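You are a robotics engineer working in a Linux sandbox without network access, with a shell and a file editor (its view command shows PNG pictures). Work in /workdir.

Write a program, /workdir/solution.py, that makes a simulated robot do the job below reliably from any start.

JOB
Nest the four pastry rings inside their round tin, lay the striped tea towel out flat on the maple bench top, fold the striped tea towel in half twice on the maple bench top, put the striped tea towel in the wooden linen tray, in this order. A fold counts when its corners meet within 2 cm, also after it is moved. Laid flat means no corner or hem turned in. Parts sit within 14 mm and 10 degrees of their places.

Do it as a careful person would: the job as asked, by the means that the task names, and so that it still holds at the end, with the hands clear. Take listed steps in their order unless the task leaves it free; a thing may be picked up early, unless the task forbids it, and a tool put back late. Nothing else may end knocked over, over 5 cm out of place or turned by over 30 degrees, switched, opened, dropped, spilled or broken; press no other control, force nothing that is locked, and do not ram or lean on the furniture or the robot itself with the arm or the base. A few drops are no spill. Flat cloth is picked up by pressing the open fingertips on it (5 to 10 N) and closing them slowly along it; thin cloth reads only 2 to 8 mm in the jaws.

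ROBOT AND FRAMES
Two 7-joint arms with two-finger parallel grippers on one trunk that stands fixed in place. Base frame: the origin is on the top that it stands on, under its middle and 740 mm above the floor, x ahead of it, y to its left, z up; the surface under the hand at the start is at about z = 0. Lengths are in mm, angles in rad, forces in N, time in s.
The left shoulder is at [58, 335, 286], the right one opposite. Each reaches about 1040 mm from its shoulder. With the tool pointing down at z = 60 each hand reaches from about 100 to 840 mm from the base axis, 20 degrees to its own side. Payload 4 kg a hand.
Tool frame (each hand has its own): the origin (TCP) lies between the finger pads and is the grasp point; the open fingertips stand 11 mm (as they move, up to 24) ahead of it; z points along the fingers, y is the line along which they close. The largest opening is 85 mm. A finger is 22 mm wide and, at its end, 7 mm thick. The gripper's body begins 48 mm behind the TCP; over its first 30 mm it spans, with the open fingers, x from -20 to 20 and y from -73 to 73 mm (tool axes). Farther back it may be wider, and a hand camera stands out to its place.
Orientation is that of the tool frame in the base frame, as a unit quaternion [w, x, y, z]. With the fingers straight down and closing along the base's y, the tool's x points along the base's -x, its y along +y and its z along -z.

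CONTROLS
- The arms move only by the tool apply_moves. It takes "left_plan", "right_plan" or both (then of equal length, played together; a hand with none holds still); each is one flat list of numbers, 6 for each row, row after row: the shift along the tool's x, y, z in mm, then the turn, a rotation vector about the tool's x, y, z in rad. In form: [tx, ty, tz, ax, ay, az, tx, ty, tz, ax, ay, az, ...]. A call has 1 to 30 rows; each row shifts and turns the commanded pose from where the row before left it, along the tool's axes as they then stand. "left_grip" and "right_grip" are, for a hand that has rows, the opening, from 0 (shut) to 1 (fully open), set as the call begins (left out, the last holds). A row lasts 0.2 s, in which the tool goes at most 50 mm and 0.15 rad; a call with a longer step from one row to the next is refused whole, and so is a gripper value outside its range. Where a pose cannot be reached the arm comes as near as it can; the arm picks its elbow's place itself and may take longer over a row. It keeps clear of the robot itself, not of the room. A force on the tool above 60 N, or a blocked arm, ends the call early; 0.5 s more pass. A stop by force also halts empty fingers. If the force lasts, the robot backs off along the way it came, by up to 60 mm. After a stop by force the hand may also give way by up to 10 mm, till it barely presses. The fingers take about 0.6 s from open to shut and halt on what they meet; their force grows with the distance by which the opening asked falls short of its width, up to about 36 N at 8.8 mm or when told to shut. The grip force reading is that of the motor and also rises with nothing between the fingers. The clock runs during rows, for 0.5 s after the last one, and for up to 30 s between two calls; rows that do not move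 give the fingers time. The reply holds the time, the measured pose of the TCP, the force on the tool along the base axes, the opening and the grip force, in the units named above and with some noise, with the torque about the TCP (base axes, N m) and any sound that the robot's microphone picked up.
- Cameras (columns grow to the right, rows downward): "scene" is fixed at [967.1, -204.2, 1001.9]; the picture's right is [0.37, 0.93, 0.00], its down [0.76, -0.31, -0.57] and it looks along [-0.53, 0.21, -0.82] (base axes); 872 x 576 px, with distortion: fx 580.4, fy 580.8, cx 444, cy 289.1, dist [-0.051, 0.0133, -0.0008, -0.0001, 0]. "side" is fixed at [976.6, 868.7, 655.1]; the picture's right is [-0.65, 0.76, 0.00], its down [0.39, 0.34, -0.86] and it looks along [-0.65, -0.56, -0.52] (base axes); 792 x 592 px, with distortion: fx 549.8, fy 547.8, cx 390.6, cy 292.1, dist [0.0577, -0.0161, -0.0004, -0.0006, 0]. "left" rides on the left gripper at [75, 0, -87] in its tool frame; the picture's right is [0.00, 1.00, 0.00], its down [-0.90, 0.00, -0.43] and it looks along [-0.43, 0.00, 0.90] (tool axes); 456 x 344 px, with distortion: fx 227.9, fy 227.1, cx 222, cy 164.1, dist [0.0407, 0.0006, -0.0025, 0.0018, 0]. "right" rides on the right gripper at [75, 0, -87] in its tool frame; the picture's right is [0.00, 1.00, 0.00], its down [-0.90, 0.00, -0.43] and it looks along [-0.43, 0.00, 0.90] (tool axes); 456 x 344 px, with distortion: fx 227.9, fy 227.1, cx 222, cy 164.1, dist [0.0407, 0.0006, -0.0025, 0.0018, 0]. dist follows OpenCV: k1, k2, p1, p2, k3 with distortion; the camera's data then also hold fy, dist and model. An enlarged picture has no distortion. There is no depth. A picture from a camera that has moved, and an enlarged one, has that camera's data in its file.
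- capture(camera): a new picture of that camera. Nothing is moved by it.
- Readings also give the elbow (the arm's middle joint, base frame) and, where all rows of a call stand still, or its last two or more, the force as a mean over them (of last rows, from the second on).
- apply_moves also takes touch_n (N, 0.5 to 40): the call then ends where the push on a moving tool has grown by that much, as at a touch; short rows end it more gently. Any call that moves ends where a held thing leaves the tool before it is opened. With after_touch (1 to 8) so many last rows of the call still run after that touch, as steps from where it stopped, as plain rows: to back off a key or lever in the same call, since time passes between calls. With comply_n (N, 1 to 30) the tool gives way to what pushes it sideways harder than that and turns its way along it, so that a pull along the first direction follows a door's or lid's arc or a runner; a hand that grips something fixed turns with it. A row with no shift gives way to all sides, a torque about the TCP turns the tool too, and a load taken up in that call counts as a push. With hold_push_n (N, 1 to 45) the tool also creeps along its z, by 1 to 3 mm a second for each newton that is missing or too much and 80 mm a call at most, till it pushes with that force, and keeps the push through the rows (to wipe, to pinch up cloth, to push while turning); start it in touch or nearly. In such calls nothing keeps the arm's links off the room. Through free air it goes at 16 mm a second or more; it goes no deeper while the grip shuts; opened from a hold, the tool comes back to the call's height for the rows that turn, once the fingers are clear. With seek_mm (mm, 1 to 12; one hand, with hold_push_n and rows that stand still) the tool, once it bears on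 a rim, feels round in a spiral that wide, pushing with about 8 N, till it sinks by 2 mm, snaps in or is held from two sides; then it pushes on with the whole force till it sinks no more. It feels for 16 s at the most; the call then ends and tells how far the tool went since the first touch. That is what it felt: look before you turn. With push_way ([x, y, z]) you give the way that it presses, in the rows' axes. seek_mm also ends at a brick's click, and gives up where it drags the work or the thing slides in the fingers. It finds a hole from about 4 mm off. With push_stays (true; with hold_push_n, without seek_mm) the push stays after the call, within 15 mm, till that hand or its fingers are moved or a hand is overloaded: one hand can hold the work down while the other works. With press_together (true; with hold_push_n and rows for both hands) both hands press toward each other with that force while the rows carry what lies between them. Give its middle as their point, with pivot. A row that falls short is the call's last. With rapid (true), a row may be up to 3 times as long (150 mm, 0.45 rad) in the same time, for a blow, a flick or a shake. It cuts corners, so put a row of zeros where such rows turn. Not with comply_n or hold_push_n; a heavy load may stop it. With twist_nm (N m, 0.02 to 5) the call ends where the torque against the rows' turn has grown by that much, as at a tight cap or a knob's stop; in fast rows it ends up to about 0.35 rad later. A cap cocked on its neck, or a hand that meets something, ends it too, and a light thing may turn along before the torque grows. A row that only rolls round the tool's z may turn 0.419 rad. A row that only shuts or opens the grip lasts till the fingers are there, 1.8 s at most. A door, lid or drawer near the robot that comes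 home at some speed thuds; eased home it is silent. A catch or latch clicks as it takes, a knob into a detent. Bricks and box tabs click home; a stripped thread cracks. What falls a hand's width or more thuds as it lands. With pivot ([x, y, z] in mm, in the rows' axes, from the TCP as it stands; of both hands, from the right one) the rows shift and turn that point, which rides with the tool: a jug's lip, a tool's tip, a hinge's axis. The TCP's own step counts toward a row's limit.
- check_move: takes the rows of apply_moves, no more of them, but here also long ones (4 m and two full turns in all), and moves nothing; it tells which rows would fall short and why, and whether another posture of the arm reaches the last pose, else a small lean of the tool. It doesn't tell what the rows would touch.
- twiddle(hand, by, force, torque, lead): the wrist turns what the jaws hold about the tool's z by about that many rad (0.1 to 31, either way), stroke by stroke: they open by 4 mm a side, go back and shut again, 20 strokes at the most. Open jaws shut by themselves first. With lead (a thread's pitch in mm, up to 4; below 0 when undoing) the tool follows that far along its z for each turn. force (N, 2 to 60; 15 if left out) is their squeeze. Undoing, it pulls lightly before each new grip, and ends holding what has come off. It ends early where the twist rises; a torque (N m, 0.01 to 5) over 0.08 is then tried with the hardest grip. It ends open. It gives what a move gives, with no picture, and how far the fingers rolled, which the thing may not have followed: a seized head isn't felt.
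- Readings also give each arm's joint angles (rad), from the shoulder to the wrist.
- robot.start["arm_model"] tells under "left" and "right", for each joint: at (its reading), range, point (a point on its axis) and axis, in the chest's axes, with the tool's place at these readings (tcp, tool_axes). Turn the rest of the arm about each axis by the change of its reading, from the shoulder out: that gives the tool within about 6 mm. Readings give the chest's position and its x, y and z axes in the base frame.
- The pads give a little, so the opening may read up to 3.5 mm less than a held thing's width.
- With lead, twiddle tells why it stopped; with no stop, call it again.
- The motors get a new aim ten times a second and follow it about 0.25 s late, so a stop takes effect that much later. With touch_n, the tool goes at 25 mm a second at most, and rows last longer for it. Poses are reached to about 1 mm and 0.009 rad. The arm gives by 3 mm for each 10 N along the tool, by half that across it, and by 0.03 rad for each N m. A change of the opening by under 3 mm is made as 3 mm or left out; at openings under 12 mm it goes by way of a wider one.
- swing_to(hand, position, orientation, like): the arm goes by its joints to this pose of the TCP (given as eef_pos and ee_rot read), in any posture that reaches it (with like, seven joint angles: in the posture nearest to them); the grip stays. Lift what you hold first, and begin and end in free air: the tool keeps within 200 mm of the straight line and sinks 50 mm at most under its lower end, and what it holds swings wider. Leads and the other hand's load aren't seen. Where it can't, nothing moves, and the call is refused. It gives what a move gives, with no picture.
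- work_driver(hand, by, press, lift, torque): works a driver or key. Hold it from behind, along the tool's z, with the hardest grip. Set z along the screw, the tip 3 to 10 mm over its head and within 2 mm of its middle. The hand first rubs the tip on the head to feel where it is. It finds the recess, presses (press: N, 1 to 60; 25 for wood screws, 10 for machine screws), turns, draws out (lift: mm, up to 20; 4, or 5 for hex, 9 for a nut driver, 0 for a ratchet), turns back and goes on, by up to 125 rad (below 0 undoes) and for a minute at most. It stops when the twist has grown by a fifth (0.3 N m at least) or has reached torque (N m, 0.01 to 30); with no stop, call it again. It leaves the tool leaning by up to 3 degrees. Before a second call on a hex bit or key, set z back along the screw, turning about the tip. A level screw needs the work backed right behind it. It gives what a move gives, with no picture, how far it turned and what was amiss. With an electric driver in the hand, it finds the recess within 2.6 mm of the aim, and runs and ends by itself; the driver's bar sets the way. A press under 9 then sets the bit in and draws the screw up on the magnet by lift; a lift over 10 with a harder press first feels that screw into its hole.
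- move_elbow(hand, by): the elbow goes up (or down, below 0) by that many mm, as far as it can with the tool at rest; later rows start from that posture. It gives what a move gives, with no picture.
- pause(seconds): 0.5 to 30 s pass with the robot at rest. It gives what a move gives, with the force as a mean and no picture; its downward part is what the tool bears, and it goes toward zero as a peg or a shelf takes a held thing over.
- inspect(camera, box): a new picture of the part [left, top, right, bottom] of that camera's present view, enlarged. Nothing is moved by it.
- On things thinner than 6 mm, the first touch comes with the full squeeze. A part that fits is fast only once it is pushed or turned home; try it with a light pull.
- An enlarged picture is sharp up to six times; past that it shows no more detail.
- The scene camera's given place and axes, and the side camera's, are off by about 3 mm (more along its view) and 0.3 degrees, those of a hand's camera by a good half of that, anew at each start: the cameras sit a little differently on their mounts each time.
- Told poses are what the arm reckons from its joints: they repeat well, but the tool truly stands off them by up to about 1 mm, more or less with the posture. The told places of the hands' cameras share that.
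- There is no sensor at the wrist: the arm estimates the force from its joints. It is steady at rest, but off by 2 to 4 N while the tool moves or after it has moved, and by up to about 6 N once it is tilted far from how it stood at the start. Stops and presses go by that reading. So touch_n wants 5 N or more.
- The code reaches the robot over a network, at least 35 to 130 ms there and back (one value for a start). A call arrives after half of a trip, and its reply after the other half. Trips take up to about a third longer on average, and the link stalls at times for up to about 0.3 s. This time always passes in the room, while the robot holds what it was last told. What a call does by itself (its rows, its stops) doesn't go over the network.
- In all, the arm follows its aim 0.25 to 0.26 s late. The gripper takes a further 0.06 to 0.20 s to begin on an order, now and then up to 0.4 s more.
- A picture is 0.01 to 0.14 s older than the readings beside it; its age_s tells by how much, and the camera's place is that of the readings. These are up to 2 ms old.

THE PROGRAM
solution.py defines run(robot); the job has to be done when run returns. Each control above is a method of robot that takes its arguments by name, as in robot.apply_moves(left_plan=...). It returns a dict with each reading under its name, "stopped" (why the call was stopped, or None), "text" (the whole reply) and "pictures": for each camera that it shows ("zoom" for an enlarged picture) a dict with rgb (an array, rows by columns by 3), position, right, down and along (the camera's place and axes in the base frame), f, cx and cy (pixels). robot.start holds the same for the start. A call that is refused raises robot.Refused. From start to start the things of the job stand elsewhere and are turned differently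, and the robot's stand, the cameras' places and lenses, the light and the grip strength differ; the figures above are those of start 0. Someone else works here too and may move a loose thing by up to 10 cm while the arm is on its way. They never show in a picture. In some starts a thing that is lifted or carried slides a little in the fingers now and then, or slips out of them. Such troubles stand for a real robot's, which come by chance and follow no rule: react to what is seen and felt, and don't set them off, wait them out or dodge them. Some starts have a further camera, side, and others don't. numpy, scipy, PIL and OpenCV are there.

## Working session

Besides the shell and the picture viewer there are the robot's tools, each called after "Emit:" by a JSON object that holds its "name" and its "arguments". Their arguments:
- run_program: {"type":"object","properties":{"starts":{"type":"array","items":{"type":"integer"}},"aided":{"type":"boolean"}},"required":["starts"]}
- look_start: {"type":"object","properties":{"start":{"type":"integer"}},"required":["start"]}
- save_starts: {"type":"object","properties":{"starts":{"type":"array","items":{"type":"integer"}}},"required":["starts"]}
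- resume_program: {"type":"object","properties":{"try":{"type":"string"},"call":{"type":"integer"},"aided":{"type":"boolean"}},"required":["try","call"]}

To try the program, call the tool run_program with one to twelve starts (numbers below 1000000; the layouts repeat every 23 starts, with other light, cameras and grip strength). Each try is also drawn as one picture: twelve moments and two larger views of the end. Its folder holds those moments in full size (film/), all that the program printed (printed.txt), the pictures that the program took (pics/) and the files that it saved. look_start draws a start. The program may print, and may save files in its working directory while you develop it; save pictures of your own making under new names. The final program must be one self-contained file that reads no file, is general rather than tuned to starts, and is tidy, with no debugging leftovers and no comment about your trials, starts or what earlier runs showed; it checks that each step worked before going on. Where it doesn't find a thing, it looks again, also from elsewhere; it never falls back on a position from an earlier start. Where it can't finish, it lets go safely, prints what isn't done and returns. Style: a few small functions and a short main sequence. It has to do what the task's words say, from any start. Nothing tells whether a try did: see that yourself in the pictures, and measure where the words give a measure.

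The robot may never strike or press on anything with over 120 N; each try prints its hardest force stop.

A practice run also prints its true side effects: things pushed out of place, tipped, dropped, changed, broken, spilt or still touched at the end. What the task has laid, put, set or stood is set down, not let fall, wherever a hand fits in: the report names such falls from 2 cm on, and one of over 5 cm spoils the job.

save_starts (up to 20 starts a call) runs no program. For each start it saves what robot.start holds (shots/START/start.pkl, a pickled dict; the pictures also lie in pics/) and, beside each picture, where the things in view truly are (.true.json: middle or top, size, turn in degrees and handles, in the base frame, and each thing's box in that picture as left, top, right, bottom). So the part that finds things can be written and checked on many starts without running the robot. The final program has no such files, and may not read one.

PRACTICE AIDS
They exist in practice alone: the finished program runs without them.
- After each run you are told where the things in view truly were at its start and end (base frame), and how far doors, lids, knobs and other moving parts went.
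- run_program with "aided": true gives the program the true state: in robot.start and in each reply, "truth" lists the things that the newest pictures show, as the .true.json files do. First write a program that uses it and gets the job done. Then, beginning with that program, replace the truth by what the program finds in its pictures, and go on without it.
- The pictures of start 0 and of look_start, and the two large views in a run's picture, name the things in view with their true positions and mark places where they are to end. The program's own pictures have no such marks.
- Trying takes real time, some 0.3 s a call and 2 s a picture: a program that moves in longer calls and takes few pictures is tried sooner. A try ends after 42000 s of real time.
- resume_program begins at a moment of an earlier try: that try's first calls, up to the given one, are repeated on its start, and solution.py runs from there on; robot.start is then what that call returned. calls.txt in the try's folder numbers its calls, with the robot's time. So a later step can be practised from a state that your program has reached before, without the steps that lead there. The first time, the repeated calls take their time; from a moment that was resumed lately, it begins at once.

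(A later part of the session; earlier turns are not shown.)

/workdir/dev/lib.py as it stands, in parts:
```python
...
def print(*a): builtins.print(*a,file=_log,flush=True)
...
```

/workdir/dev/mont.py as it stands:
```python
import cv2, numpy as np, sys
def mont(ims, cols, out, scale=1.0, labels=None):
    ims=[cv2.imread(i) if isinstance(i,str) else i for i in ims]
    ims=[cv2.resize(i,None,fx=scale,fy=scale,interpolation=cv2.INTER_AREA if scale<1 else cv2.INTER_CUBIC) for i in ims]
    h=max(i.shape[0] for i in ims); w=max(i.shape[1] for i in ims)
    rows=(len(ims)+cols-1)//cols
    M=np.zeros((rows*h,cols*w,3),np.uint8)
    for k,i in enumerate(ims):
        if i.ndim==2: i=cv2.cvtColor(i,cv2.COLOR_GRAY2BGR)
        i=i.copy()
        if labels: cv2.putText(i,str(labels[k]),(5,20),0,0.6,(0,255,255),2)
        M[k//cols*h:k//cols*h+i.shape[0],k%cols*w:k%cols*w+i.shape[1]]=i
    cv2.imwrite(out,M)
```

```bash
cd /workdir; cat dev/off.py; python3 dev/tm.py a 3 420 023_start15:11,13,25,101,103,108; grep -v '  mv ' runs/023_start15/log.txt | cut -c1-200 | sed -n 62,120p
```

```text
import glob,pickle,sys
exec(''.join(open(f).read() for f in sorted(glob.glob('/workdir/src/[1-8]*.py'))))
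from mont import mont
def prep(p,wood=None):
    if wood is None:
        g=np.array([(x,y,0) for x in range(270,560,10) for y in range(-400,600,10)],float)
        u=project(p,g).astype(int); u=u[(u[:,0]>=0)&(u[:,0]<456)&(u[:,1]>=0)&(u[:,1]<190)]
        wood=np.median(p['rgb'][u[:,1],u[:,0]],0).astype(np.float32)
    p['wood']=wood; p['clear']=np.ones(p['rgb'].shape[:2],np.float32)
    if 'dist' in p and p['rgb'].shape[1]==456: p['clear'][192:]=0
    return p
def L(run,n):
    p=pickle.load(open(f'/workdir/runs/{run}/p{n:03d}.pkl','rb')); p['clear']=p['clear'].astype(np.float32); return p
def bgr(p): return p['rgb'][...,::-1].copy()
def dots(im,p,pts,c=(0,255,255),r=1):
    for u in project(p,pts).reshape(-1,2): cv2.circle(im,tuple(np.round(u).astype(int)),r,c,-1)
    return im
[96|108] < lower_into_tin True
[96|108] > survey_rings  blue
[99|111] < survey_rings [[471.5, 564.5],{red:[459.1, 570.5],yellow:[458.9, 570.3],green:[469.1, 564.9],blue:[347.5, 236.0]},arr(77, 2),Rect([412.0, 400.0] 0.0 [270, 190])]
[103|116] < fit_level_tin R([466.0, 567.2, 24.0] t0) TRUE [[462.00,565.00,7.00],0]
[103|116] < ring_in_tin R([464.4, 565.2, 26.5] t0) TRUE [[462.00,564.00,17.00],0]
[103|116] < ring_in_tin R([464.8, 564.8, 26.5] t0) TRUE [[463.00,564.00,17.00],0]
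[103|116] < ring_in_tin None TRUE [[462.00,564.00,17.00],0]
[103|116] > survey_rings  green
[106|119] < survey_rings [[471.5, 564.5],{red:[459.1, 570.5],yellow:[458.9, 570.3],green:[469.8, 565.4],blue:[347.5, 236.0]},arr(77, 2),Rect([412.0, 400.0] 0.0 [270, 190])]
[110|123] < fit_level_tin R([465.4, 567.9, 24.0] t0) TRUE [[462.00,565.00,7.00],0]
[110|123] < ring_in_tin R([464.3, 564.7, 26.5] t0) TRUE [[462.00,564.00,17.00],0]
[110|123] < ring_in_tin R([465.0, 565.1, 26.5] t0) TRUE [[463.00,564.00,17.00],0]
[110|123] < ring_in_tin None TRUE [[462.00,564.00,17.00],0]
[114|126] < fit_ring None TRUE [[462.00,564.00,17.00],0]
[114|126] PRINT Trying again: the green ring is not clearly seen
[114|126] > let_go 
[116|128] > survey_rings  green
[119|131] < survey_rings [[471.5, 564.5],{red:[459.1, 570.5],yellow:[458.9, 570.3],green:[469.1, 564.9],blue:[347.5, 236.0]},arr(77, 2),Rect([412.0, 400.0] 0.0 [270, 190])]
[123|135] < fit_level_tin R([465.5, 567.8, 24.0] t0) TRUE [[462.00,565.00,7.00],0]
[123|135] < ring_in_tin R([464.4, 565.1, 26.5] t0) TRUE [[462.00,564.00,17.00],0]
[123|135] < ring_in_tin R([464.7, 565.0, 26.5] t0) TRUE [[463.00,564.00,17.00],0]
[123|135] < ring_in_tin None TRUE [[462.00,564.00,17.00],0]
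[127|137] < fit_ring None TRUE [[462.00,564.00,17.00],0]
[127|137] PRINT Trying again: the green ring is not clearly seen
[127|137] > let_go 
[129|140] > survey_rings  green
[131|142] < survey_rings [[471.5, 564.5],{red:[459.1, 570.5],yellow:[458.9, 570.3],green:[469.1, 564.9],blue:[347.6, 236.0]},arr(77, 2),Rect([412.0, 400.0] 0.0 [270, 190])]
[135|147] < fit_level_tin R([465.0, 567.5, 24.0] t0) TRUE [[462.00,565.00,7.00],0]
[135|147] < ring_in_tin R([465.0, 565.4, 26.5] t0) TRUE [[462.00,564.00,17.00],0]
[135|147] < ring_in_tin R([465.0, 565.1, 26.5] t0) TRUE [[463.00,564.00,17.00],0]
[135|147] < ring_in_tin None TRUE [[462.00,564.00,17.00],0]
[139|150] < fit_ring None TRUE [[462.00,564.00,17.00],0]
[139|150] PRINT Trying again: the green ring is not clearly seen
[139|150] > let_go 
[141|153] > survey_rings  green
[144|156] < survey_rings [[471.5, 566.0],{red:[458.9, 570.5],yellow:[459.2, 570.4],green:[468.8, 564.4],blue:[347.5, 236.0]},arr(77, 2),Rect([412.0, 400.0] 0.0 [270, 190])]
[148|160] < fit_level_tin R([465.8, 566.5, 24.0] t0) TRUE [[462.00,565.00,7.00],0]
[148|160] < ring_in_tin R([464.7, 565.4, 26.5] t0) TRUE [[462.00,564.00,17.00],0]
[148|160] < ring_in_tin R([465.0, 565.3, 26.5] t0) TRUE [[463.00,564.00,17.00],0]
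[148|160] < ring_in_tin None TRUE [[462.00,564.00,17.00],0]
[152|163] < fit_ring R([466.1, 559.4, 40.7] t57) TRUE [[462.00,564.00,17.00],0]
[152|163] > stand_up  [[465.8, 566.5],{red:[453.2, 571.0],yellow:[453.5, 570.9],green:[463.0, 564.9],blue:[341.8, 236.5]},arr(128, 2),Rect([406.0, 400.0] 0.0 [270, 190])] green R([466.1, 559.4, 40.7] 
[153|163]     check_move every row is in reach
[154|163]     check_move left hand would fall short: row 5, 6 (row 5: joint 4 at its end (1 is at the shoulder); short by 25.0 mm and 0.175 rad; no clear posture reaches the last pose from here; it do
[155|163]     check_move every row is in reach
[159|174] !  stand_up the fingers did not get hold
[159|174] PRINT Trying again: the fingers did not get hold
[159|174] > let_go 
[161|176] > survey_rings  green
[163|182] < survey_rings [[471.5, 566.0],{red:[459.1, 570.5],yellow:[459.4, 570.1],green:[470.0, 565.2],blue:[347.5, 236.0]},arr(77, 2),Rect([412.0, 400.0] 0.0 [270, 190])]
[167|186] < fit_level_tin R([465.6, 567.4, 24.0] t0) TRUE [[462.00,565.00,7.00],0]
[167|186] < ring_in_tin R([464.6, 564.8, 26.5] t0) TRUE [[462.00,564.00,17.00],0]
[167|186] < ring_in_tin R([465.2, 565.4, 26.5] t0) TRUE [[463.00,564.00,17.00],0]
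[167|186] < ring_in_tin None TRUE [[463.00,563.00,17.00],0]
[171|189] < fit_ring None TRUE [[463.00,563.00,17.00],0]
[171|189] PRINT Trying again: the green ring is not clearly seen
[171|189] > let_go 
[173|192] > survey_rings  green
[176|194] < survey_rings [[471.5, 564.5],{red:[459.1, 570.5],yellow:[459.0, 570.1],green:[470.0, 565.2],blue:[347.5, 236.0]},arr(77, 2),Rect([412.0, 400.0] 0.0 [270, 190])]
```

View /workdir/v/a.png

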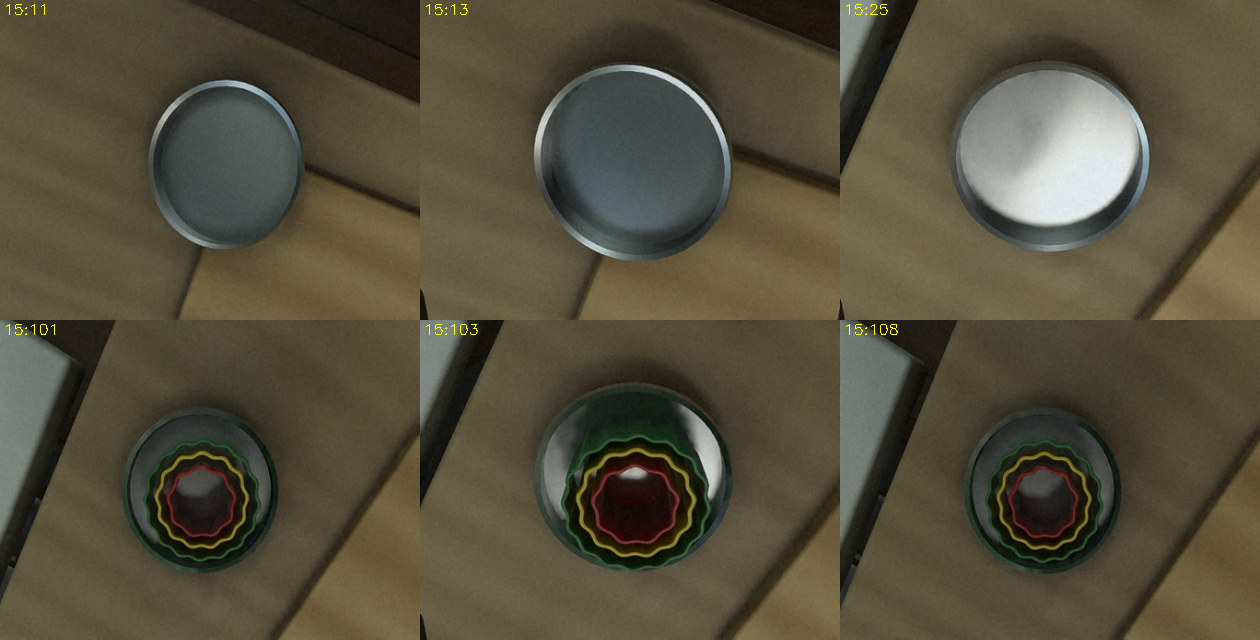

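```bash
cd /workdir; for r in runs/*_start15; do echo == $r; grep -a 'fit_tin\|level_tin \|PRINT' $r/log.txt | grep -v fit_level | cut -c1-140 | head -5; cat $r/printed.txt | head -5; done; grep -l 'level_tin  ' runs/0[12]*/log.txt | tr '\n' ' '; echo; grep -c 'level_tin the' runs/0[12]*/log.txt | grep -v ':0'
```

```text
== runs/006_start15
move {'left': ([474.0, 267.0, 150.0], [0.6, 0.0, 1.6], 38.9), 'right': ([301.0, -299.0, 300.0], [-0.6, 0.3, 0.7], 85.1)} stop None t 2.9 real 5.8 []
move {'left': ([474.0, 118.0, 60.0], [-0.3, 0.1, 0.0], 38.9)} stop None t 5.1 real 4.5 []
move {'left': ([474.0, 118.0, 24.0], [0.2, 0.5, 2.4], 38.9)} stop None t 6.6 real 11.3 []
move {'left': ([474.0, 118.0, 24.0], [-1.1, 0.4, 7.8], 39.3)} stop None t 8.0 real 8.7 []
grip {'left': (26.1, 1.1, [-0.7, -1.4, 8.6])}
== runs/007_start15
== runs/008_start15
[2|9] PRINT Trying again: the left hand did not get to its goal
[4|11] PRINT Trying again: the left hand did not get to its goal
[6|12] PRINT Trying again: the left hand did not get to its goal
[8|14] PRINT Trying again: the left hand did not get to its goal
[10|15] PRINT Trying again: the left hand did not get to its goal
Trying again: the left hand did not get to its goal
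Trying again: the left hand did not get to its goal
Trying again: the left hand did not get to its goal
Trying again: the left hand did not get to its goal
Trying again: the left hand did not get to its goal
== runs/009_start15
[9|11] < fit_tin R([527.5, 500.0, 24.4] t16) TRUE [[525.00,498.00,16.00],16]
[9|11] > level_tin  [[527.5, 500.0],{red:[397.4, 448.1],yellow:[332.5, 369.5],green:[312.6, 448.8],blue:[346.6, 231.5]},arr(74, 2),Rect([409
[13|14] < fit_tin R([527.4, 500.8, 24.8] t16) TRUE [[525.00,498.00,16.00],16]
[20|23] !  level_tin stopped in row 6 (left hand): the force on the tool changed by as much as was asked; the commanded pose now lies on the
[20|23] PRINT Trying again: stopped in row 6 (left hand): the force on the tool changed by as much as was asked; the commanded pose now lies
^
  File "solution.py", line 852, in let_go
    bot.feel("left", -bot.pose("left").at[2] * UP, 3)
    ~~~~~~~~^^^^^^^^^^^^^^^^^^^^^^^^^^^^^^^^^^^^^^^^^
  File "solution.py", line 471, in feel
== runs/011_start15
[13|15] < fit_tin R([527.7, 500.1, 25.3] t16) TRUE [[525.00,498.00,16.00],16]
[13|15] > level_tin  [[527.7, 500.1],{red:[397.6, 449.7],yellow:[333.4, 373.9],green:[312.7, 450.4],blue:[346.8, 233.1]},arr(77, 2),Rect([40
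[17|19] < fit_tin R([527.7, 499.5, 24.8] t16) TRUE [[525.00,498.00,16.00],16]
[33|38] < fit_tin R([518.6, 465.0, 25.4] t0) TRUE [[516.00,465.00,17.00],0]
[43|49] < fit_tin R([518.7, 464.9, 25.5] t2) TRUE [[516.00,465.00,17.00],0]
    raise Trouble(stopped)
<run_path>.Trouble: stopped in row 9 (left hand): the held thing left the tool; the commanded pose is now the measured one

== runs/012_start15
[13|13] < fit_tin R([526.0, 499.5, 23.0] t15) TRUE [[525.00,498.00,16.00],16]
[13|13] > level_tin  [[526.0, 499.5],{red:[395.9, 447.6],yellow:[331.7, 371.8],green:[311.1, 448.3],blue:[345.1, 231.0]},arr(76, 2),Rect([40
[29|33] < fit_tin R([516.8, 462.8, 23.9] t0) TRUE [[516.00,463.00,17.00],0]
== runs/023_start15
[13|14] < fit_tin R([526.0, 499.8, 23.7] t16) TRUE [[525.00,498.00,16.00],16]
[13|14] > level_tin  [[526.0, 499.8],{red:[395.9, 449.4],yellow:[331.7, 373.5],green:[311.0, 450.1],blue:[345.1, 232.7]},arr(77, 2),Rect([40
[17|21] !  level_tin the fingers did not get hold
[17|21] PRINT Trying again: the fingers did not get hold
[25|30] < fit_tin R([462.8, 564.6, 14.7] t1) TRUE [[462.00,565.00,7.00],0]
runs/011_start14/log.txt runs/011_start15/log.txt runs/011_start5/log.txt runs/012_start15/log.txt runs/012_start2/log.txt runs/019_start17/log.txt runs/020_start2/log.txt runs/023_start15/log.txt runs/023_start17/log.txt 
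runs/011_start5/log.txt:1
runs/023_start15/log.txt:1grep: runs/006_start15/log.txt: No such file or directory
```

```bash
cd /workdir; for f in runs/02[03]_start*/log.txt; do n=$(grep -an 'STAGE flat' $f | cut -d: -f1); [ -z "$n" ] && continue; echo -n "$(echo $f | cut -d/ -f2) "; head -$n $f | grep -a SEEN | tail -1 | cut -c1-230 | sed 's/pairs.* T / T /; s/area [0-9.]* //'; done
```

```text
020_start11 [233|330] SEEN open 0.99 top 9 miss [5,5,7,3] len [335,469,335,468]  T [[568,283,3],[571,-180,1],[238,-186,1],[240,283,8]] S [[571,285],[236,282],[236,-187],[570,-183]]
020_start12 [239|353] SEEN open 1.0 top 13 miss [2,3,5,3] len [333,475,333,468]  T [[573,358,1],[569,-107,5],[236,-114,3],[240,355,13]] S [[569,361],[236,362],[236,-112],[569,-107]]
020_start16 [222|299] SEEN open 0.98 top 11 miss [1,2,3,4] len [332,469,334,466]  T [[568,394,4],[569,-70,3],[236,-78,3],[238,390,11]] S [[568,394],[236,391],[236,-78],[570,-72]]
020_start18 [209|278] SEEN open 1.0 top 14 miss [3,9,2,7] len [338,468,336,471]  T [[569,370,7],[573,-92,1],[241,-95,11],[239,366,3]] S [[570,374],[233,372],[236,-96],[572,-96]]
020_start19 [234|338] SEEN open 0.99 top 16 miss [1,8,6,14] len [334,466,333,475]  T [[571,256,6],[560,-203,6],[234,-212,1],[246,250,6]] S [[571,259],[237,253],[236,-213],[568,-216]]
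020_start2 [228|311] SEEN open 0.99 top 9 miss [8,2,4,6] len [335,474,334,475]  T [[568,379,1],[572,-85,1],[239,-93,7],[238,379,9]] S [[572,386],[237,382],[240,-92],[573,-89]]
020_start20 [202|275] SEEN open 0.99 top 12 miss [4,6,5,8] len [335,469,333,474]  T [[566,379,4],[568,-87,1],[236,-96,1],[236,373,3]] S [[569,378],[234,374],[234,-95],[567,-96]]
020_start21 [212|287] SEEN open 0.99 top 12 miss [2,3,3,6] len [334,471,336,473]  T [[571,268,4],[567,-195,5],[235,-201,6],[239,268,7]] S [[572,273],[237,270],[236,-201],[572,-201]]
020_start22 [203|273] SEEN open 0.99 top 12 miss [5,1,8,3] len [331,472,334,467]  T [[574,351,1],[576,-112,1],[246,-119,3],[243,348,12]] S [[571,353],[240,351],[238,-120],[572,-114]]
020_start3 [220|320] SEEN open 1.0 top 16 miss [5,3,8,8] len [334,469,336,471]  T [[571,260,1],[571,-200,1],[241,-206,1],[244,260,16]] S [[572,264],[238,265],[236,-204],[572,-207]]
020_start6 [219|319] SEEN open 0.98 top 9 miss [7,5,2,3] len [334,473,333,470]  T [[569,262,1],[567,-200,5],[237,-208,5],[241,262,9]] S [[573,267],[239,266],[237,-207],[570,-203]]
023_start0 [211|300] SEEN open 0.99 top 9 miss [5,3,7,7] len [335,474,333,468]  T [[568,344,1],[570,-113,5],[242,-130,1],[235,341,5]] S [[570,349],[235,346],[239,-128],[572,-119]]
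023_start1 [237|338] SEEN open 1.0 top 12 miss [5,5,5,6] len [338,471,335,466]  T [[569,386,1],[571,-73,1],[242,-86,4],[237,381,6]] S [[572,388],[234,384],[239,-87],[574,-78]]
023_start10 [216|292] SEEN open 0.98 top 10 miss [14,4,6,4] len [330,468,334,467]  T [[240,371,1],[233,-96,1],[563,-97,3],[571,354,1]] S [[571,368],[241,373],[229,-95],[563,-98]]
023_start13 [202|292] SEEN open 1.0 top 13 miss [3,5,2,5] len [334,475,336,471]  T [[567,374,5],[569,-88,4],[239,-96,13],[237,373,7]] S [[569,378],[234,376],[236,-99],[572,-93]]
023_start14 [214|310] SEEN open 0.98 top 12 miss [2,3,3,5] len [334,473,332,465]  T [[567,379,11],[570,-80,1],[238,-94,4],[241,377,12]] S [[571,382],[238,380],[239,-93],[570,-83]]
023_start15 [337|412] SEEN open 0.98 top 32 miss [5,13,3,4] len [336,466,332,474]  T [[559,278,2],[563,-190,2],[230,-188,2],[251,252,1]] S [[565,279],[229,277],[232,-189],[564,-195]]
023_start4 [238|326] SEEN open 0.98 top 11 miss [2,2,6,3] len [330,473,334,464]  T [[563,388,6],[571,-74,4],[238,-91,1],[235,382,6]] S [[566,388],[236,382],[238,-91],[572,-76]]
023_start5 [254|378] SEEN open 0.99 top 10 miss [5,4,5,5] len [336,474,335,470]  T [[567,294,1],[572,-167,4],[239,-182,1],[235,290,8]] S [[570,297],[235,295],[238,-179],[572,-173]]
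023_start7 [245|345] SEEN open 0.99 top 9 miss [5,4,7,5] len [335,471,332,472]  T [[571,280,1],[563,-182,9],[236,-184,1],[238,284,2]] S [[573,284],[237,286],[234,-186],[565,-188]]
023_start8 [262|354] SEEN open 1.0 top 8 miss [3,6,2,5] len [335,471,335,468]  T [[569,284,7],[572,-177,1],[240,-186,8],[238,284,2]] S [[572,284],[237,284],[237,-187],[572,-184]]
023_start9 [211|289] SEEN open 1.0 top 21 miss [4,4,5,6] len [333,469,334,467]  T [[567,256,1],[567,-205,1],[235,-214,3],[242,250,21]] S [[568,256],[235,257],[233,-212],[567,-210]]
```

```bash
cd /workdir; python3 dev/sum2.py 023 "STAGE room" "STAGE flat" | cut -c1-700
```

```text
0: #132 o0.2 |diagonal l8>2.4 #146 o0.25 r5>2.7 |long_hem span 481 #161 o0.34 #167 o0.4 r6>1.9 |inward span 360 #186 o0.94 m[1,12,8,5] l[327,428,329,473] l10>2.4 r5>2.4 |outward span 405 #205 o0.85 |draw #211 o0.99 m[5,3,7,7] l[335,474,333,468] @300
1: #148 o0.19 |diagonal l6>2.4 #162 o0.26 r6>2.8 |long_hem span 472 #177 o0.49 #183 o0.54 r9>2.4 |inward span 365 #202 o0.96 m[3,25,6,5] l[331,442,328,470] l5>2.0 r8>1.3 r5>3.2 |outward span 404 #231 o0.8 |draw #237 o1.0 m[5,5,5,6] l[338,471,335,466] @338
4: #149 o0.2 |diagonal l6>2.5 #163 o0.31 r9>2.5 |long_hem span 462 #178 o0.51 #184 o0.55 r7>1.5 |inward span 372 #203 o0.91 m[1,25,20,2] l[339,435,307,467] l8>1.2 r9>2.5 l7>2.0 |outward span 387 #232 o0.78 |draw #238 o0.98 m[2,2,6,3] l[330,473,334,464] @326
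5: #123 o0.22 |diagonal l6>2.5 #137 o0.24 r9>4.5 jam |long_hem span 432 #154 o0.44 #160 o0.49 r8>2.0 |inward span 369 #179 o0.94 m[1,28,28,1] l[326,450,313,467] l8>2.5 r9>2.5 |outward span 399 #198 o0.85 |draw #204 o0.97 m[7,14,4,5] l[335,443,333,478] l9>2.5 r6>2.5 |outward span 406 #223 o0.85 |draw #229 o0.99 m[5,16,4,2] l[333,448,331,474] l9>2.0 r7>2.5 |outward span 407 #248 o0.85 |draw #254 o0.99 m[5,4,5,5] l[336,474,335,470] @378
7: #155 o0.19 |diagonal l9>2.3 #169 o0.3 r9>2.3 |long_hem span 479 #184 o0.46 #189 o0.5 r9>2.3 |inward span 363 #208 o0.94 m[0,21,11,3] l[326,444,330,472] l9>2.3 r10>2.1 |outward span 400 #227 o0.82 |draw #233 o1.0 m[6,6,6,2] l[338,473,334,471] |draw #239 o1.0 m[6,5,7,5] l[337,473,334,473] |draw #245 o0.99 m[5,4,7,5] l[335,471,332,472] @345
8: #173 o0.2 |diagonal l8>2.4 #187 o0.27 r10>4.0 |long_hem span 424 #202 o0.41 #208 o0.43 r9>0.0 r10>2.0 |inward span 354 #237 o0.91 m[1,18,6,1] l[326,447,281,465] l9>2.0 r8>2.4 |outward span 397 #256 o0.85 |draw #262 o1.0 m[3,6,2,5] l[335,471,335,468] @354
9: #132 o0.21 |diagonal l6>2.6 #146 o0.21 r10>4.8 |long_hem span 369 #161 o0.46 #167 o0.5 r6>1.9 |inward span 344 #186 o0.95 m[2,18,11,1] l[329,427,323,466] l8>2.6 r8>2.6 |outward span 406 #205 o0.86 |draw #211 o1.0 m[4,4,5,6] l[333,469,334,467] @289
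10: #131 o0.19 |diagonal l8>2.5 #145 o0.27 r9>3.5 |long_hem span 469 #160 o0.48 #166 o0.51 l10>2.0 |inward span 350 #185 o0.77 l8>3.2 r9>2.5 |outward span 380 #204 o0.82 |draw #210 o1.0 m[15,4,8,3] l[332,475,336,467] |draw #216 o0.98 m[14,4,6,4] l[330,468,334,467] @292
13: #123 o0.2 |diagonal l5>2.5 #137 o0.22 r6>3.6 |long_hem span 451 #152 o0.5 #158 o0.58 r6>2.2 |inward span 372 #177 o0.96 m[0,17,4,5] l[331,432,329,472] l8>2.5 r9>2.5 |outward span 402 #196 o0.86 |draw #202 o1.0 m[3,5,2,5] l[334,475,336,471] @292
14: #123 o0.21 |diagonal l6>2.4 #137 o0.21 r12>3.6 jam |long_hem span 409 #154 o0.51 #160 o0.54 r10>2.4 |inward span 376 #179 o0.96 m[2,10,8,2] l[339,419,324,470] l7>0.0 r9>2.8 l10>2.4 |outward span 401 #208 o0.81 |draw #214 o0.98 m[2,3,3,5] l[334,473,332,465] @310
15: #258 o0.21 |diagonal l6>2.3 #272 o0.22 r10>5.3 |long_hem span 451 #287 o0.46 #293 o0.5 r7>2.0 |inward span 377 #312 o0.88 m[1,16,2,5] l[331,413,305,471] l8>2.3 r8>2.3 |outward span 405 #331 o0.81 |draw #337 o0.98 m[5,13,3,4] l[336,466,332,474] @412
17: #140 o0.2 |diagonal l8>2.3 #154 o0.21 r7>2.7 |long_hem span 427 #169 o0.36 #175 o0.41 r8>2.3 |inward span 318 #194 o0.58 |diagonal l7>2.3 #209 o0.31 r9>2.7 |long_hem span 439 #224 o0.49 #229 o0.53 r8>2.3 |inward span 307 #248 o0.87 |diagonal l9>2.3 #262 o0.29 r9>2.7 |long_hem span 482 #277 o0.53 #283 o0.57 r10>2.3 |inward span 373 #302 o0.94 m[5,26,12,5] l[337,441,314,474] l9>2.3 r9>2.3 |outward span 408 #321 o0.84 |draw #327 o0.98 m[3,19,6,6] l[336,442,333,477] l8>2.3 r9>2.7 |outward span 408 #346 o0.84 |draw !stopped in row 3 (left hand): the held thing left the tool; the commanded pose is no |set_cloth_down real 5792.54
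```

```bash
cd /workdir; python3 dev/tm.py a 3 430 023_start10:216 023_start15:337 023_start9:211 020_start19:234 023_start5:204,229
```

```text
(no output)
```

View /workdir/v/a.png

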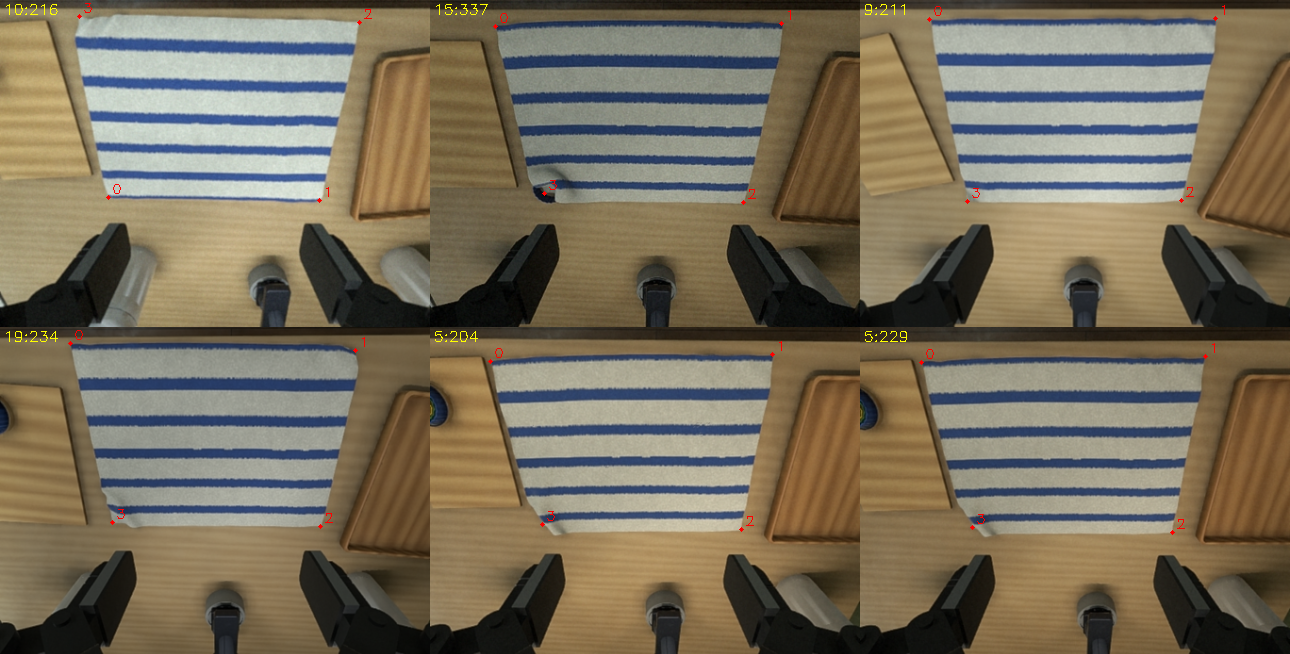

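```bash
cd /workdir; python3 dev/sum2.py 023 "STAGE flat" zzz 0,1,4,5,7,13 | cut -c1-330; python3 dev/sum2.py 022 "" zzz | cut -c1-300 | tail -12
```

```text
0: {f1:[42,8],f2:[42,8],leans:[0,0.55],crease:[80,8,8,1]} |fold_across l9>2.4 r9>2.4 hang z[34,38,32,35] laid0:335(-6,-1,4 -335,-6,2 -334,1,1) 
   #231 o0.5 top14 l[332,239,336,235] p7,7 a335 (-6,-1,4 -335,-6,2 -334,1,1) |fold_along l10>3.2 r11>2.4 hang z[1,36,34,1] laid0:120(-34,-63,1 -40,-81,2 -84,31,1) hang z[1,34,33,1] laid0.55:158(-31,-91,1 -31,-106,2 -100,36,1) 
   #258 o0.3 top43 l[172,275,156,231] p96,158 a158 (-31,-91,1 -31,-106,2 -100,36,1) |move_folded l16>4.3 r15>4.9 hang z[1,33,37,1] laid0:193(-69,-121,1 -69,-137,2 -132,45,1) 
   #287 o0.29 top51 l[174,270,146,227] p140,193 a193 (-71,-121,1 -70,-138,2 -132,45,1) |slide_tray |move_folded l16>5.1 r15>5.1 jamjam real 5586.55
1: {f1:[42,8],f2:[42,12],leans:[0,0.55],crease:[80,8,10,0]} |fold_across l6>2.4 r7>2.4 hang z[33,35,35,36] laid0:334(-7,-6,1 -334,-9,5 -333,-4,1) 
   #257 o0.51 top14 l[335,238,333,235] p9,6 a334 (-7,-6,1 -334,-9,5 -333,-4,1) |fold_along l8>2.0 r7>3.2 hang z[35,46,50,36] laid0:26(20,-3,1 -1,-7,10 -6,1,2) hang z[33,45,50,37] laid0.55:29(22,0,1 6,9,11 -1,18,3) 
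   #284 o0.27 top36 l[166,246,169,243] p22,13 a30 (22,-1,1 6,10,11 -1,18,3) |move_folded l15>6.4 r11>6.9 jam hang z[14,31,38,17] laid0:37(24,-4,2 16,10,11 -1,23,3) 
   #315 o0.27 top35 l[168,245,167,244] p24,24 a37 (24,-4,2 17,10,11 -1,23,3) |slide_tray |move_folded l11>6.0 r13>8.0 jamjam hang z[19,37,64,39] laid0:45(-7,-44,7 7,-39,18 21,-21,9) 
   #357 o0.26 top37 l[223,167,244,163] p45,24 a45 (-8,-44,7 7,-37,16 22,-20,9) |slide_tray real 6340.19
4: {f1:[42,8],f2:[38,10],leans:[0,0.55],crease:[58,8,10,0]} |fold_across l7>2.5 r6>2.5 hang z[33,37,31,32] laid0:338(-3,-3,7 -338,-9,2 -334,0,1) 
   #258 o0.51 top14 l[332,237,335,236] p7,10 a338 (-3,-3,7 -338,-9,2 -334,0,1) |fold_along l8>2.8 r8>2.8 hang z[34,55,35,33] laid0:40(30,-3,1 -9,0,2 -9,6,1) hang z[36,55,37,33] laid0.55:36(27,-1,1 -8,5,3 -8,9,1) 
   #285 o0.26 top33 l[167,244,158,229] p27,4 a36 (27,-1,1 -8,5,3 -8,9,1) |move_folded l13>3.5 r12>4.8 hang z[47,59,40,41] laid0:36(18,4,1 -11,25,4 -9,24,2) 
   #312 o0.27 top26 l[153,254,162,228] p18,3 a36 (18,3,1 -9,27,4 -7,26,2) |slide_tray |move_folded l11>2.8 r6>4.8 hang z[33,16,44,46] laid0:32(8,6,7 32,3,12 21,-6,11) 
   #348 o0.27 top49 l[229,162,232,180] p12,15 a32 (7,5,7 32,3,12 20,-6,11) |slide_tray real 5474.35
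5: {f1:[42,8],f2:[38,10],leans:[0,0.55],crease:[58,8,8,1]} |fold_across l7>2.5 r6>2.5 hang z[33,35,31,34] laid0:335(-3,-5,6 -335,-9,3 -334,-2,1) 
   #274 o0.5 top13 l[335,236,334,235] p8,6 a335 (-3,-5,6 -335,-9,3 -334,-3,1) |fold_along l6>3.1 r8>3.1 hang z[35,41,37,35] laid0:27(21,-2,1 -4,-10,5 -4,-3,3) hang z[33,39,35,34] laid0.55:22(20,-1,1 0,-9,6 -2,-2,2) 
   #301 o0.26 top20 l[168,240,169,234] p20,8 a22 (20,-1,1 0,-9,6 -2,-2,2) |slide_tray |move_folded l13>7.3 r11>5.3 jamjam hang z[10,9,48,30] laid0:29(14,-6,7 1,-1,9 28,9,8) 
   #341 o0.23 top33 l[229,151,232,143] p16,27 a29 (14,-7,7 2,1,9 28,9,8) |slide_tray real 5913.35
7: {f1:[42,8],f2:[42,8],leans:[0,0.55],crease:[58,8,10,0]} |fold_across l8>2.3 r9>2.3 hang z[33,37,35,36] laid0:333(-2,-4,10 -332,-5,4 -333,0,1) 
   #265 o0.52 top15 l[336,237,332,237] p9,7 a334 (-3,-4,10 -333,-6,4 -334,0,1) |fold_along l9>4.0 r8>3.1 hang z[34,40,38,36] laid0:20(17,-1,1 -1,-6,6 -3,0,2) hang z[34,38,37,35] laid0.55:14(13,1,1 2,-5,7 -1,1,2) 
   #292 o0.26 top19 l[168,241,168,240] p13,8 a14 (13,1,1 2,-5,7 -1,1,2) |move_folded l12>8.0 r12>4.8 jamjam hang z[22,6,41,29] laid0:27(3,15,1 -14,18,7 -15,22,3) 
   #323 o0.25 top39 l[175,256,136,241] p14,6 a26 (2,14,1 -16,17,8 -16,21,3) |slide_tray |move_folded l13>4.4 r14>5.2 hang z[80,64,70,61] laid0:35(1,-15,7 23,5,11 27,9,7) 
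   #359 o0.23 top38 l[214,159,243,161] p23,7 a45 (-4,-23,7 24,6,12 27,9,7) |slide_tray real 5616.76
13: {f1:[38,8],f2:[42,12],leans:[0,0.55],crease:[58,8,10,0]} |fold_across l8>2.5 r8>2.5 hang z[33,36,35,35] laid0:333(-3,-4,5 -332,-4,14 -333,1,1) 
   #222 o0.51 top15 l[336,237,336,238] p6,15 a333 (-3,-4,5 -332,-4,15 -333,1,1) |fold_along l8>4.3 r9>5.8 hang z[29,36,38,31] laid0:23(16,-2,1 0,-7,17 -4,2,1) hang z[30,36,37,31] laid0.55:21(16,0,1 3,-6,17 -3,4,1) 
   #249 o0.26 top21 l[168,243,171,233] p16,20 a21 (16,0,1 3,-6,17 -3,4,1) |move_folded l14>12.2 r13>7.2 jamjam hang z[1,2,57,4] laid0:52(0,1,1 14,-30,16 -19,8,2) 
   #280 o0.26 top24 l[168,249,166,233] p2,51 a51 (0,1,1 13,-30,14 -19,8,2) |slide_tray |move_folded l12>8.6 r17>14.8 jamjam hang z[27,43,71,32] laid0:47(14,-33,7 -26,-21,13 4,13,7) 
   #320 o0.26 top32 l[225,163,239,165] p38,45 a49 (13,-36,7 -27,-20,13 4,12,7) |slide_tray real 5821.33
11: start:16(3,1,2 -13,1,2 -2,9,1) SWING [375.00,7.00] 68 8 5.20 5.20 up:15(10,10,3 15,3,1 7,10,3) after:15(5,2,1 -9,1,1 -9,7,3) [365.75,7.00] 68 15 6.10 6.10 up:16(6,4,1 -6,-6,2 -4,7,3) after:13(4,0,1 -4,-4,1 -6,8,3) [373.50,7.00] 42 12 13.60 13.30 up:20(3,2,3 15,0,1 -3,9,3) after:16(9,1,1 11,2,1 -
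```

```bash
cd /workdir; python3 dev/sum2.py 023 "STAGE flat" zzz 8,9,10,14,15 | cut -c1-300; grep -a -v ' mv ' runs/022_start11/log.txt | cut -c1-200 | tail -30
```

```text
8: {f1:[38,8],f2:[42,12],leans:[0,0.55],crease:[80,8,8,1]} |fold_across l6>2.4 r7>2.4 hang z[34,37,34,35] laid0:334(1,-7,3 -333,-6,8 -333,4,1) 
   #282 o0.51 top15 l[332,237,336,238] p7,12 a334 (1,-7,3 -333,-6,8 -333,4,1) |fold_along l8>3.6 r8>4.8 hang z[34,33,38,33] laid0:19(6,1,1 -5,-11,10 -5,2,4) hang z[35,33,37,32] laid0.55:15(3,1,1 -3,-9,11 -4,3,3) 
   #309 o0.25 top26 l[168,243,168,240] p4,14 a15 (3,1,1 -3,-9,11 -4,3,3) |move_folded l14>8.4 r16>8.4 jamjam hang z[37,30,36,33] laid0:20(13,7,1 -3,-4,5 -3,6,3) 
   #342 o0.25 top27 l[150,240,165,245] p12,11 a17 (11,2,1 -2,-2,11 -3,6,4) |slide_tray |move_folded l14>7.2 r14>11.2 jamjam hang z[41,38,42,39] laid0:12(3,-1,7 -2,5,16 5,3,9) 
   #384 o0.25 top29 l[240,158,239,162] p3,10 a11 (2,-1,7 -1,5,16 6,3,9) |slide_tray real 5992.85
9: {f1:[38,8],f2:[38,10],leans:[0,0.55],crease:[80,8,10,0]} |fold_across l8>2.6 r7>2.6 hang z[33,36,35,37] laid0:336(-5,-4,3 -336,-6,11 -319,13,1) 
   #231 o0.52 top13 l[334,235,334,235] p7,27 a336 (-5,-4,3 -336,-6,11 -319,13,1) |fold_along l7>3.8 r8>3.2 hang z[32,37,35,45] laid0:26(14,2,1 1,-3,15 14,17,4) hang z[33,38,36,45] laid0.55:25(12,4,1 4,-2,15 15,18,4) 
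   #258 o0.25 top17 l[166,239,170,236] p13,25 a25 (12,4,1 3,-1,15 14,18,4) |move_folded l17>8.3 r13>6.1 jamjam hang z[13,14,36,29] laid0:29(2,5,1 18,-8,12 14,20,4) 
   #291 o0.26 top25 l[159,239,169,236] p5,30 a30 (2,4,1 17,-9,14 14,19,4) |slide_tray |move_folded l14>8.0 r13>9.6 jamjam hang z[38,38,61,50] laid0:26(1,-5,7 -15,-16,17 4,0,9) 
   #333 o0.22 top44 l[238,139,253,123] p5,25 a25 (1,-5,7 -15,-15,17 4,0,9) |slide_tray real 6078.40
10: {f1:[38,8],f2:[42,8],leans:[0,0.55],crease:[58,8,8,1]} |fold_across l8>2.5 r8>2.5 hang z[32,32,34,43] laid0:333(-2,-5,8 329,-3,13 331,13,10) 
   #236 o0.5 top16 l[330,236,332,236] p7,17 a333 (-2,-5,7 329,-4,13 331,13,10) |fold_along l8>2.0 r7>3.2 hang z[32,42,40,37] laid0:28(2,1,19 22,-7,1 13,4,1) hang z[32,42,40,38] laid0.55:31(4,-1,15 27,-7,1 11,0,1) 
   #263 o0.26 top21 l[168,234,176,230] p4,18 a31 (4,-1,15 27,-7,1 10,0,1) |move_folded l10>4.8 r12>4.5 jam hang z[21,41,34,21] laid0:49(19,-4,13 47,-7,1 5,0,1) 
   #292 o0.26 top27 l[165,237,178,232] p17,43 a49 (17,-4,13 47,-8,1 5,0,1) |slide_tray |move_folded l12>6.8 r15>7.5 jamjam hang z[26,47,66,27] laid0:55(-1,-16,19 -23,-49,7 -11,-4,7) 
   #332 o0.27 top36 l[240,177,215,161] p16,47 a56 (-2,-16,19 -24,-49,7 -11,-4,7) |slide_tray real 5361.23
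14: {f1:[42,8],f2:[38,10],leans:[0,0.55],crease:[80,8,8,1]} |fold_across l10>2.8 r9>2.4 hang z[30,35,36,34] laid0:337(-3,-4,1 -337,-7,11 -334,-3,1) 
   #234 o0.52 top14 l[334,238,334,235] p5,11 a337 (-3,-4,1 -337,-7,11 -334,-3,1) |fold_along l10>4.4 r8>2.4 hang z[1,40,44,1] laid0:148(-68,-116,1 -76,-124,9 -148,0,1) hang z[1,39,44,1] laid0.55:150(-61,-115,2 -70,-132,5 -149,-5,1) 
   #261 o0.31 top60 l[178,298,159,225] p131,148 a149 (-62,-115,2 -71,-131,4 -149,-5,1) |move_folded l15>5.2 r16>4.4 hang z[1,33,49,1] laid0:175(-96,-115,1 -95,-147,7 -172,-28,1) 
   #290 o0.31 top40 l[156,280,142,221] p142,143 a174 (-84,-114,1 -82,-138,8 -172,-27,1) |slide_tray |move_folded l15>4.4 r5>6.0 real 5508.97
15: {f1:[42,8],f2:[42,8],leans:[0,0.55],crease:[80,8,10,0]} |fold_across l8>2.3 r10>2.3 hang z[31,34,33,33] laid0:337(2,-3,3 -331,-5,3 -335,3,1) 
   #357 o0.52 top15 l[335,238,335,237] p4,9 a337 (2,-3,3 -331,-5,3 -335,3,1) |fold_along l10>2.3 r10>2.3 hang z[1,35,36,1] laid0:162(-55,-75,9 -66,-90,3 -153,47,1) hang z[1,34,36,1] laid0.55:161(-98,-92,1 -95,-110,1 -160,21,1) 
   #384 o0.31 top45 l[180,294,147,244] p134,146 a161 (-98,-92,1 -95,-110,1 -160,21,1) |slide_tray |move_folded l16>4.3 r15>5.0 jam hang z[1,41,50,1] laid0:211(-199,-46,7 -205,-50,9 -14,40,20) 
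   #424 o0.31 top55 l[254,123,236,226] p201,202 a207 (-196,-45,7 -201,-49,8 -17,34,20) |slide_tray real 5865.01
[1|0] STATE start open 0.24 top 34 pairs 3,14 all 16 [[460,-26,1],[463,-25,2],[447,-25,2],[458,-17,1]]
[4|404]     swing_to
[21|423] PINCH [375.00,7.00] 68 8 5.20 5.20
[22|423] STATE up open 0.21 top 59 pairs 14,11 all 15 [[414,-40,1],[424,-30,3],[429,-37,1],[421,-30,3]]
[31|431] STATE after open 0.23 top 34 pairs 5,6 all 15 [[451,-37,1],[456,-35,1],[442,-36,1],[442,-30,3]]
[47|447] PINCH [365.75,7.00] 68 15 6.10 6.10
[48|447] STATE up open 0.19 top 66 pairs 7,13 all 16 [[414,-40,1],[420,-36,1],[408,-46,2],[410,-33,3]]
[57|455] STATE after open 0.23 top 32 pairs 4,12 all 13 [[457,-34,1],[461,-34,1],[453,-38,1],[451,-26,3]]
[71|469] PINCH [373.50,7.00] 42 12 13.60 13.30
[72|469] STATE up open 0.22 top 52 pairs 4,20 all 20 [[431,-40,3],[434,-38,3],[446,-40,1],[428,-31,3]]
[81|478] STATE after open 0.23 top 32 pairs 9,16 all 16 [[445,-41,2],[454,-40,1],[456,-39,1],[442,-31,3]]
[96|496] PINCH [332.25,7.00] 56 12 8.40 8.40
[97|496] STATE up open 0.21 top 53 pairs 4,15 all 15 [[430,-49,1],[432,-52,1],[440,-45,1],[427,-38,3]]
[106|505] STATE after open 0.23 top 37 pairs 3,16 all 16 [[459,-36,1],[459,-39,1],[468,-32,1],[454,-25,3]]
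[106|505] real 1932.63
```

```bash
cd /workdir; python3 dev/tm.py a 3 400 023_start8:309,342,384; python3 - <<'E'
import cv2,numpy as np
a=cv2.imread('/workdir/v/a.png'); e=cv2.imread('/workdir/runs/023_start8/exp.png'); print(e.shape)
w=a.shape[1]; rows=[a]
for i in range(0,e.shape[1],w):
    r=np.zeros((e.shape[0],w,3),np.uint8); c=e[:,i:i+w]; r[:,:c.shape[1]]=c; rows.append(r)
cv2.imwrite('/workdir/v/a.png',np.vstack(rows))
E
```

```text
(200, 1780, 3)
```

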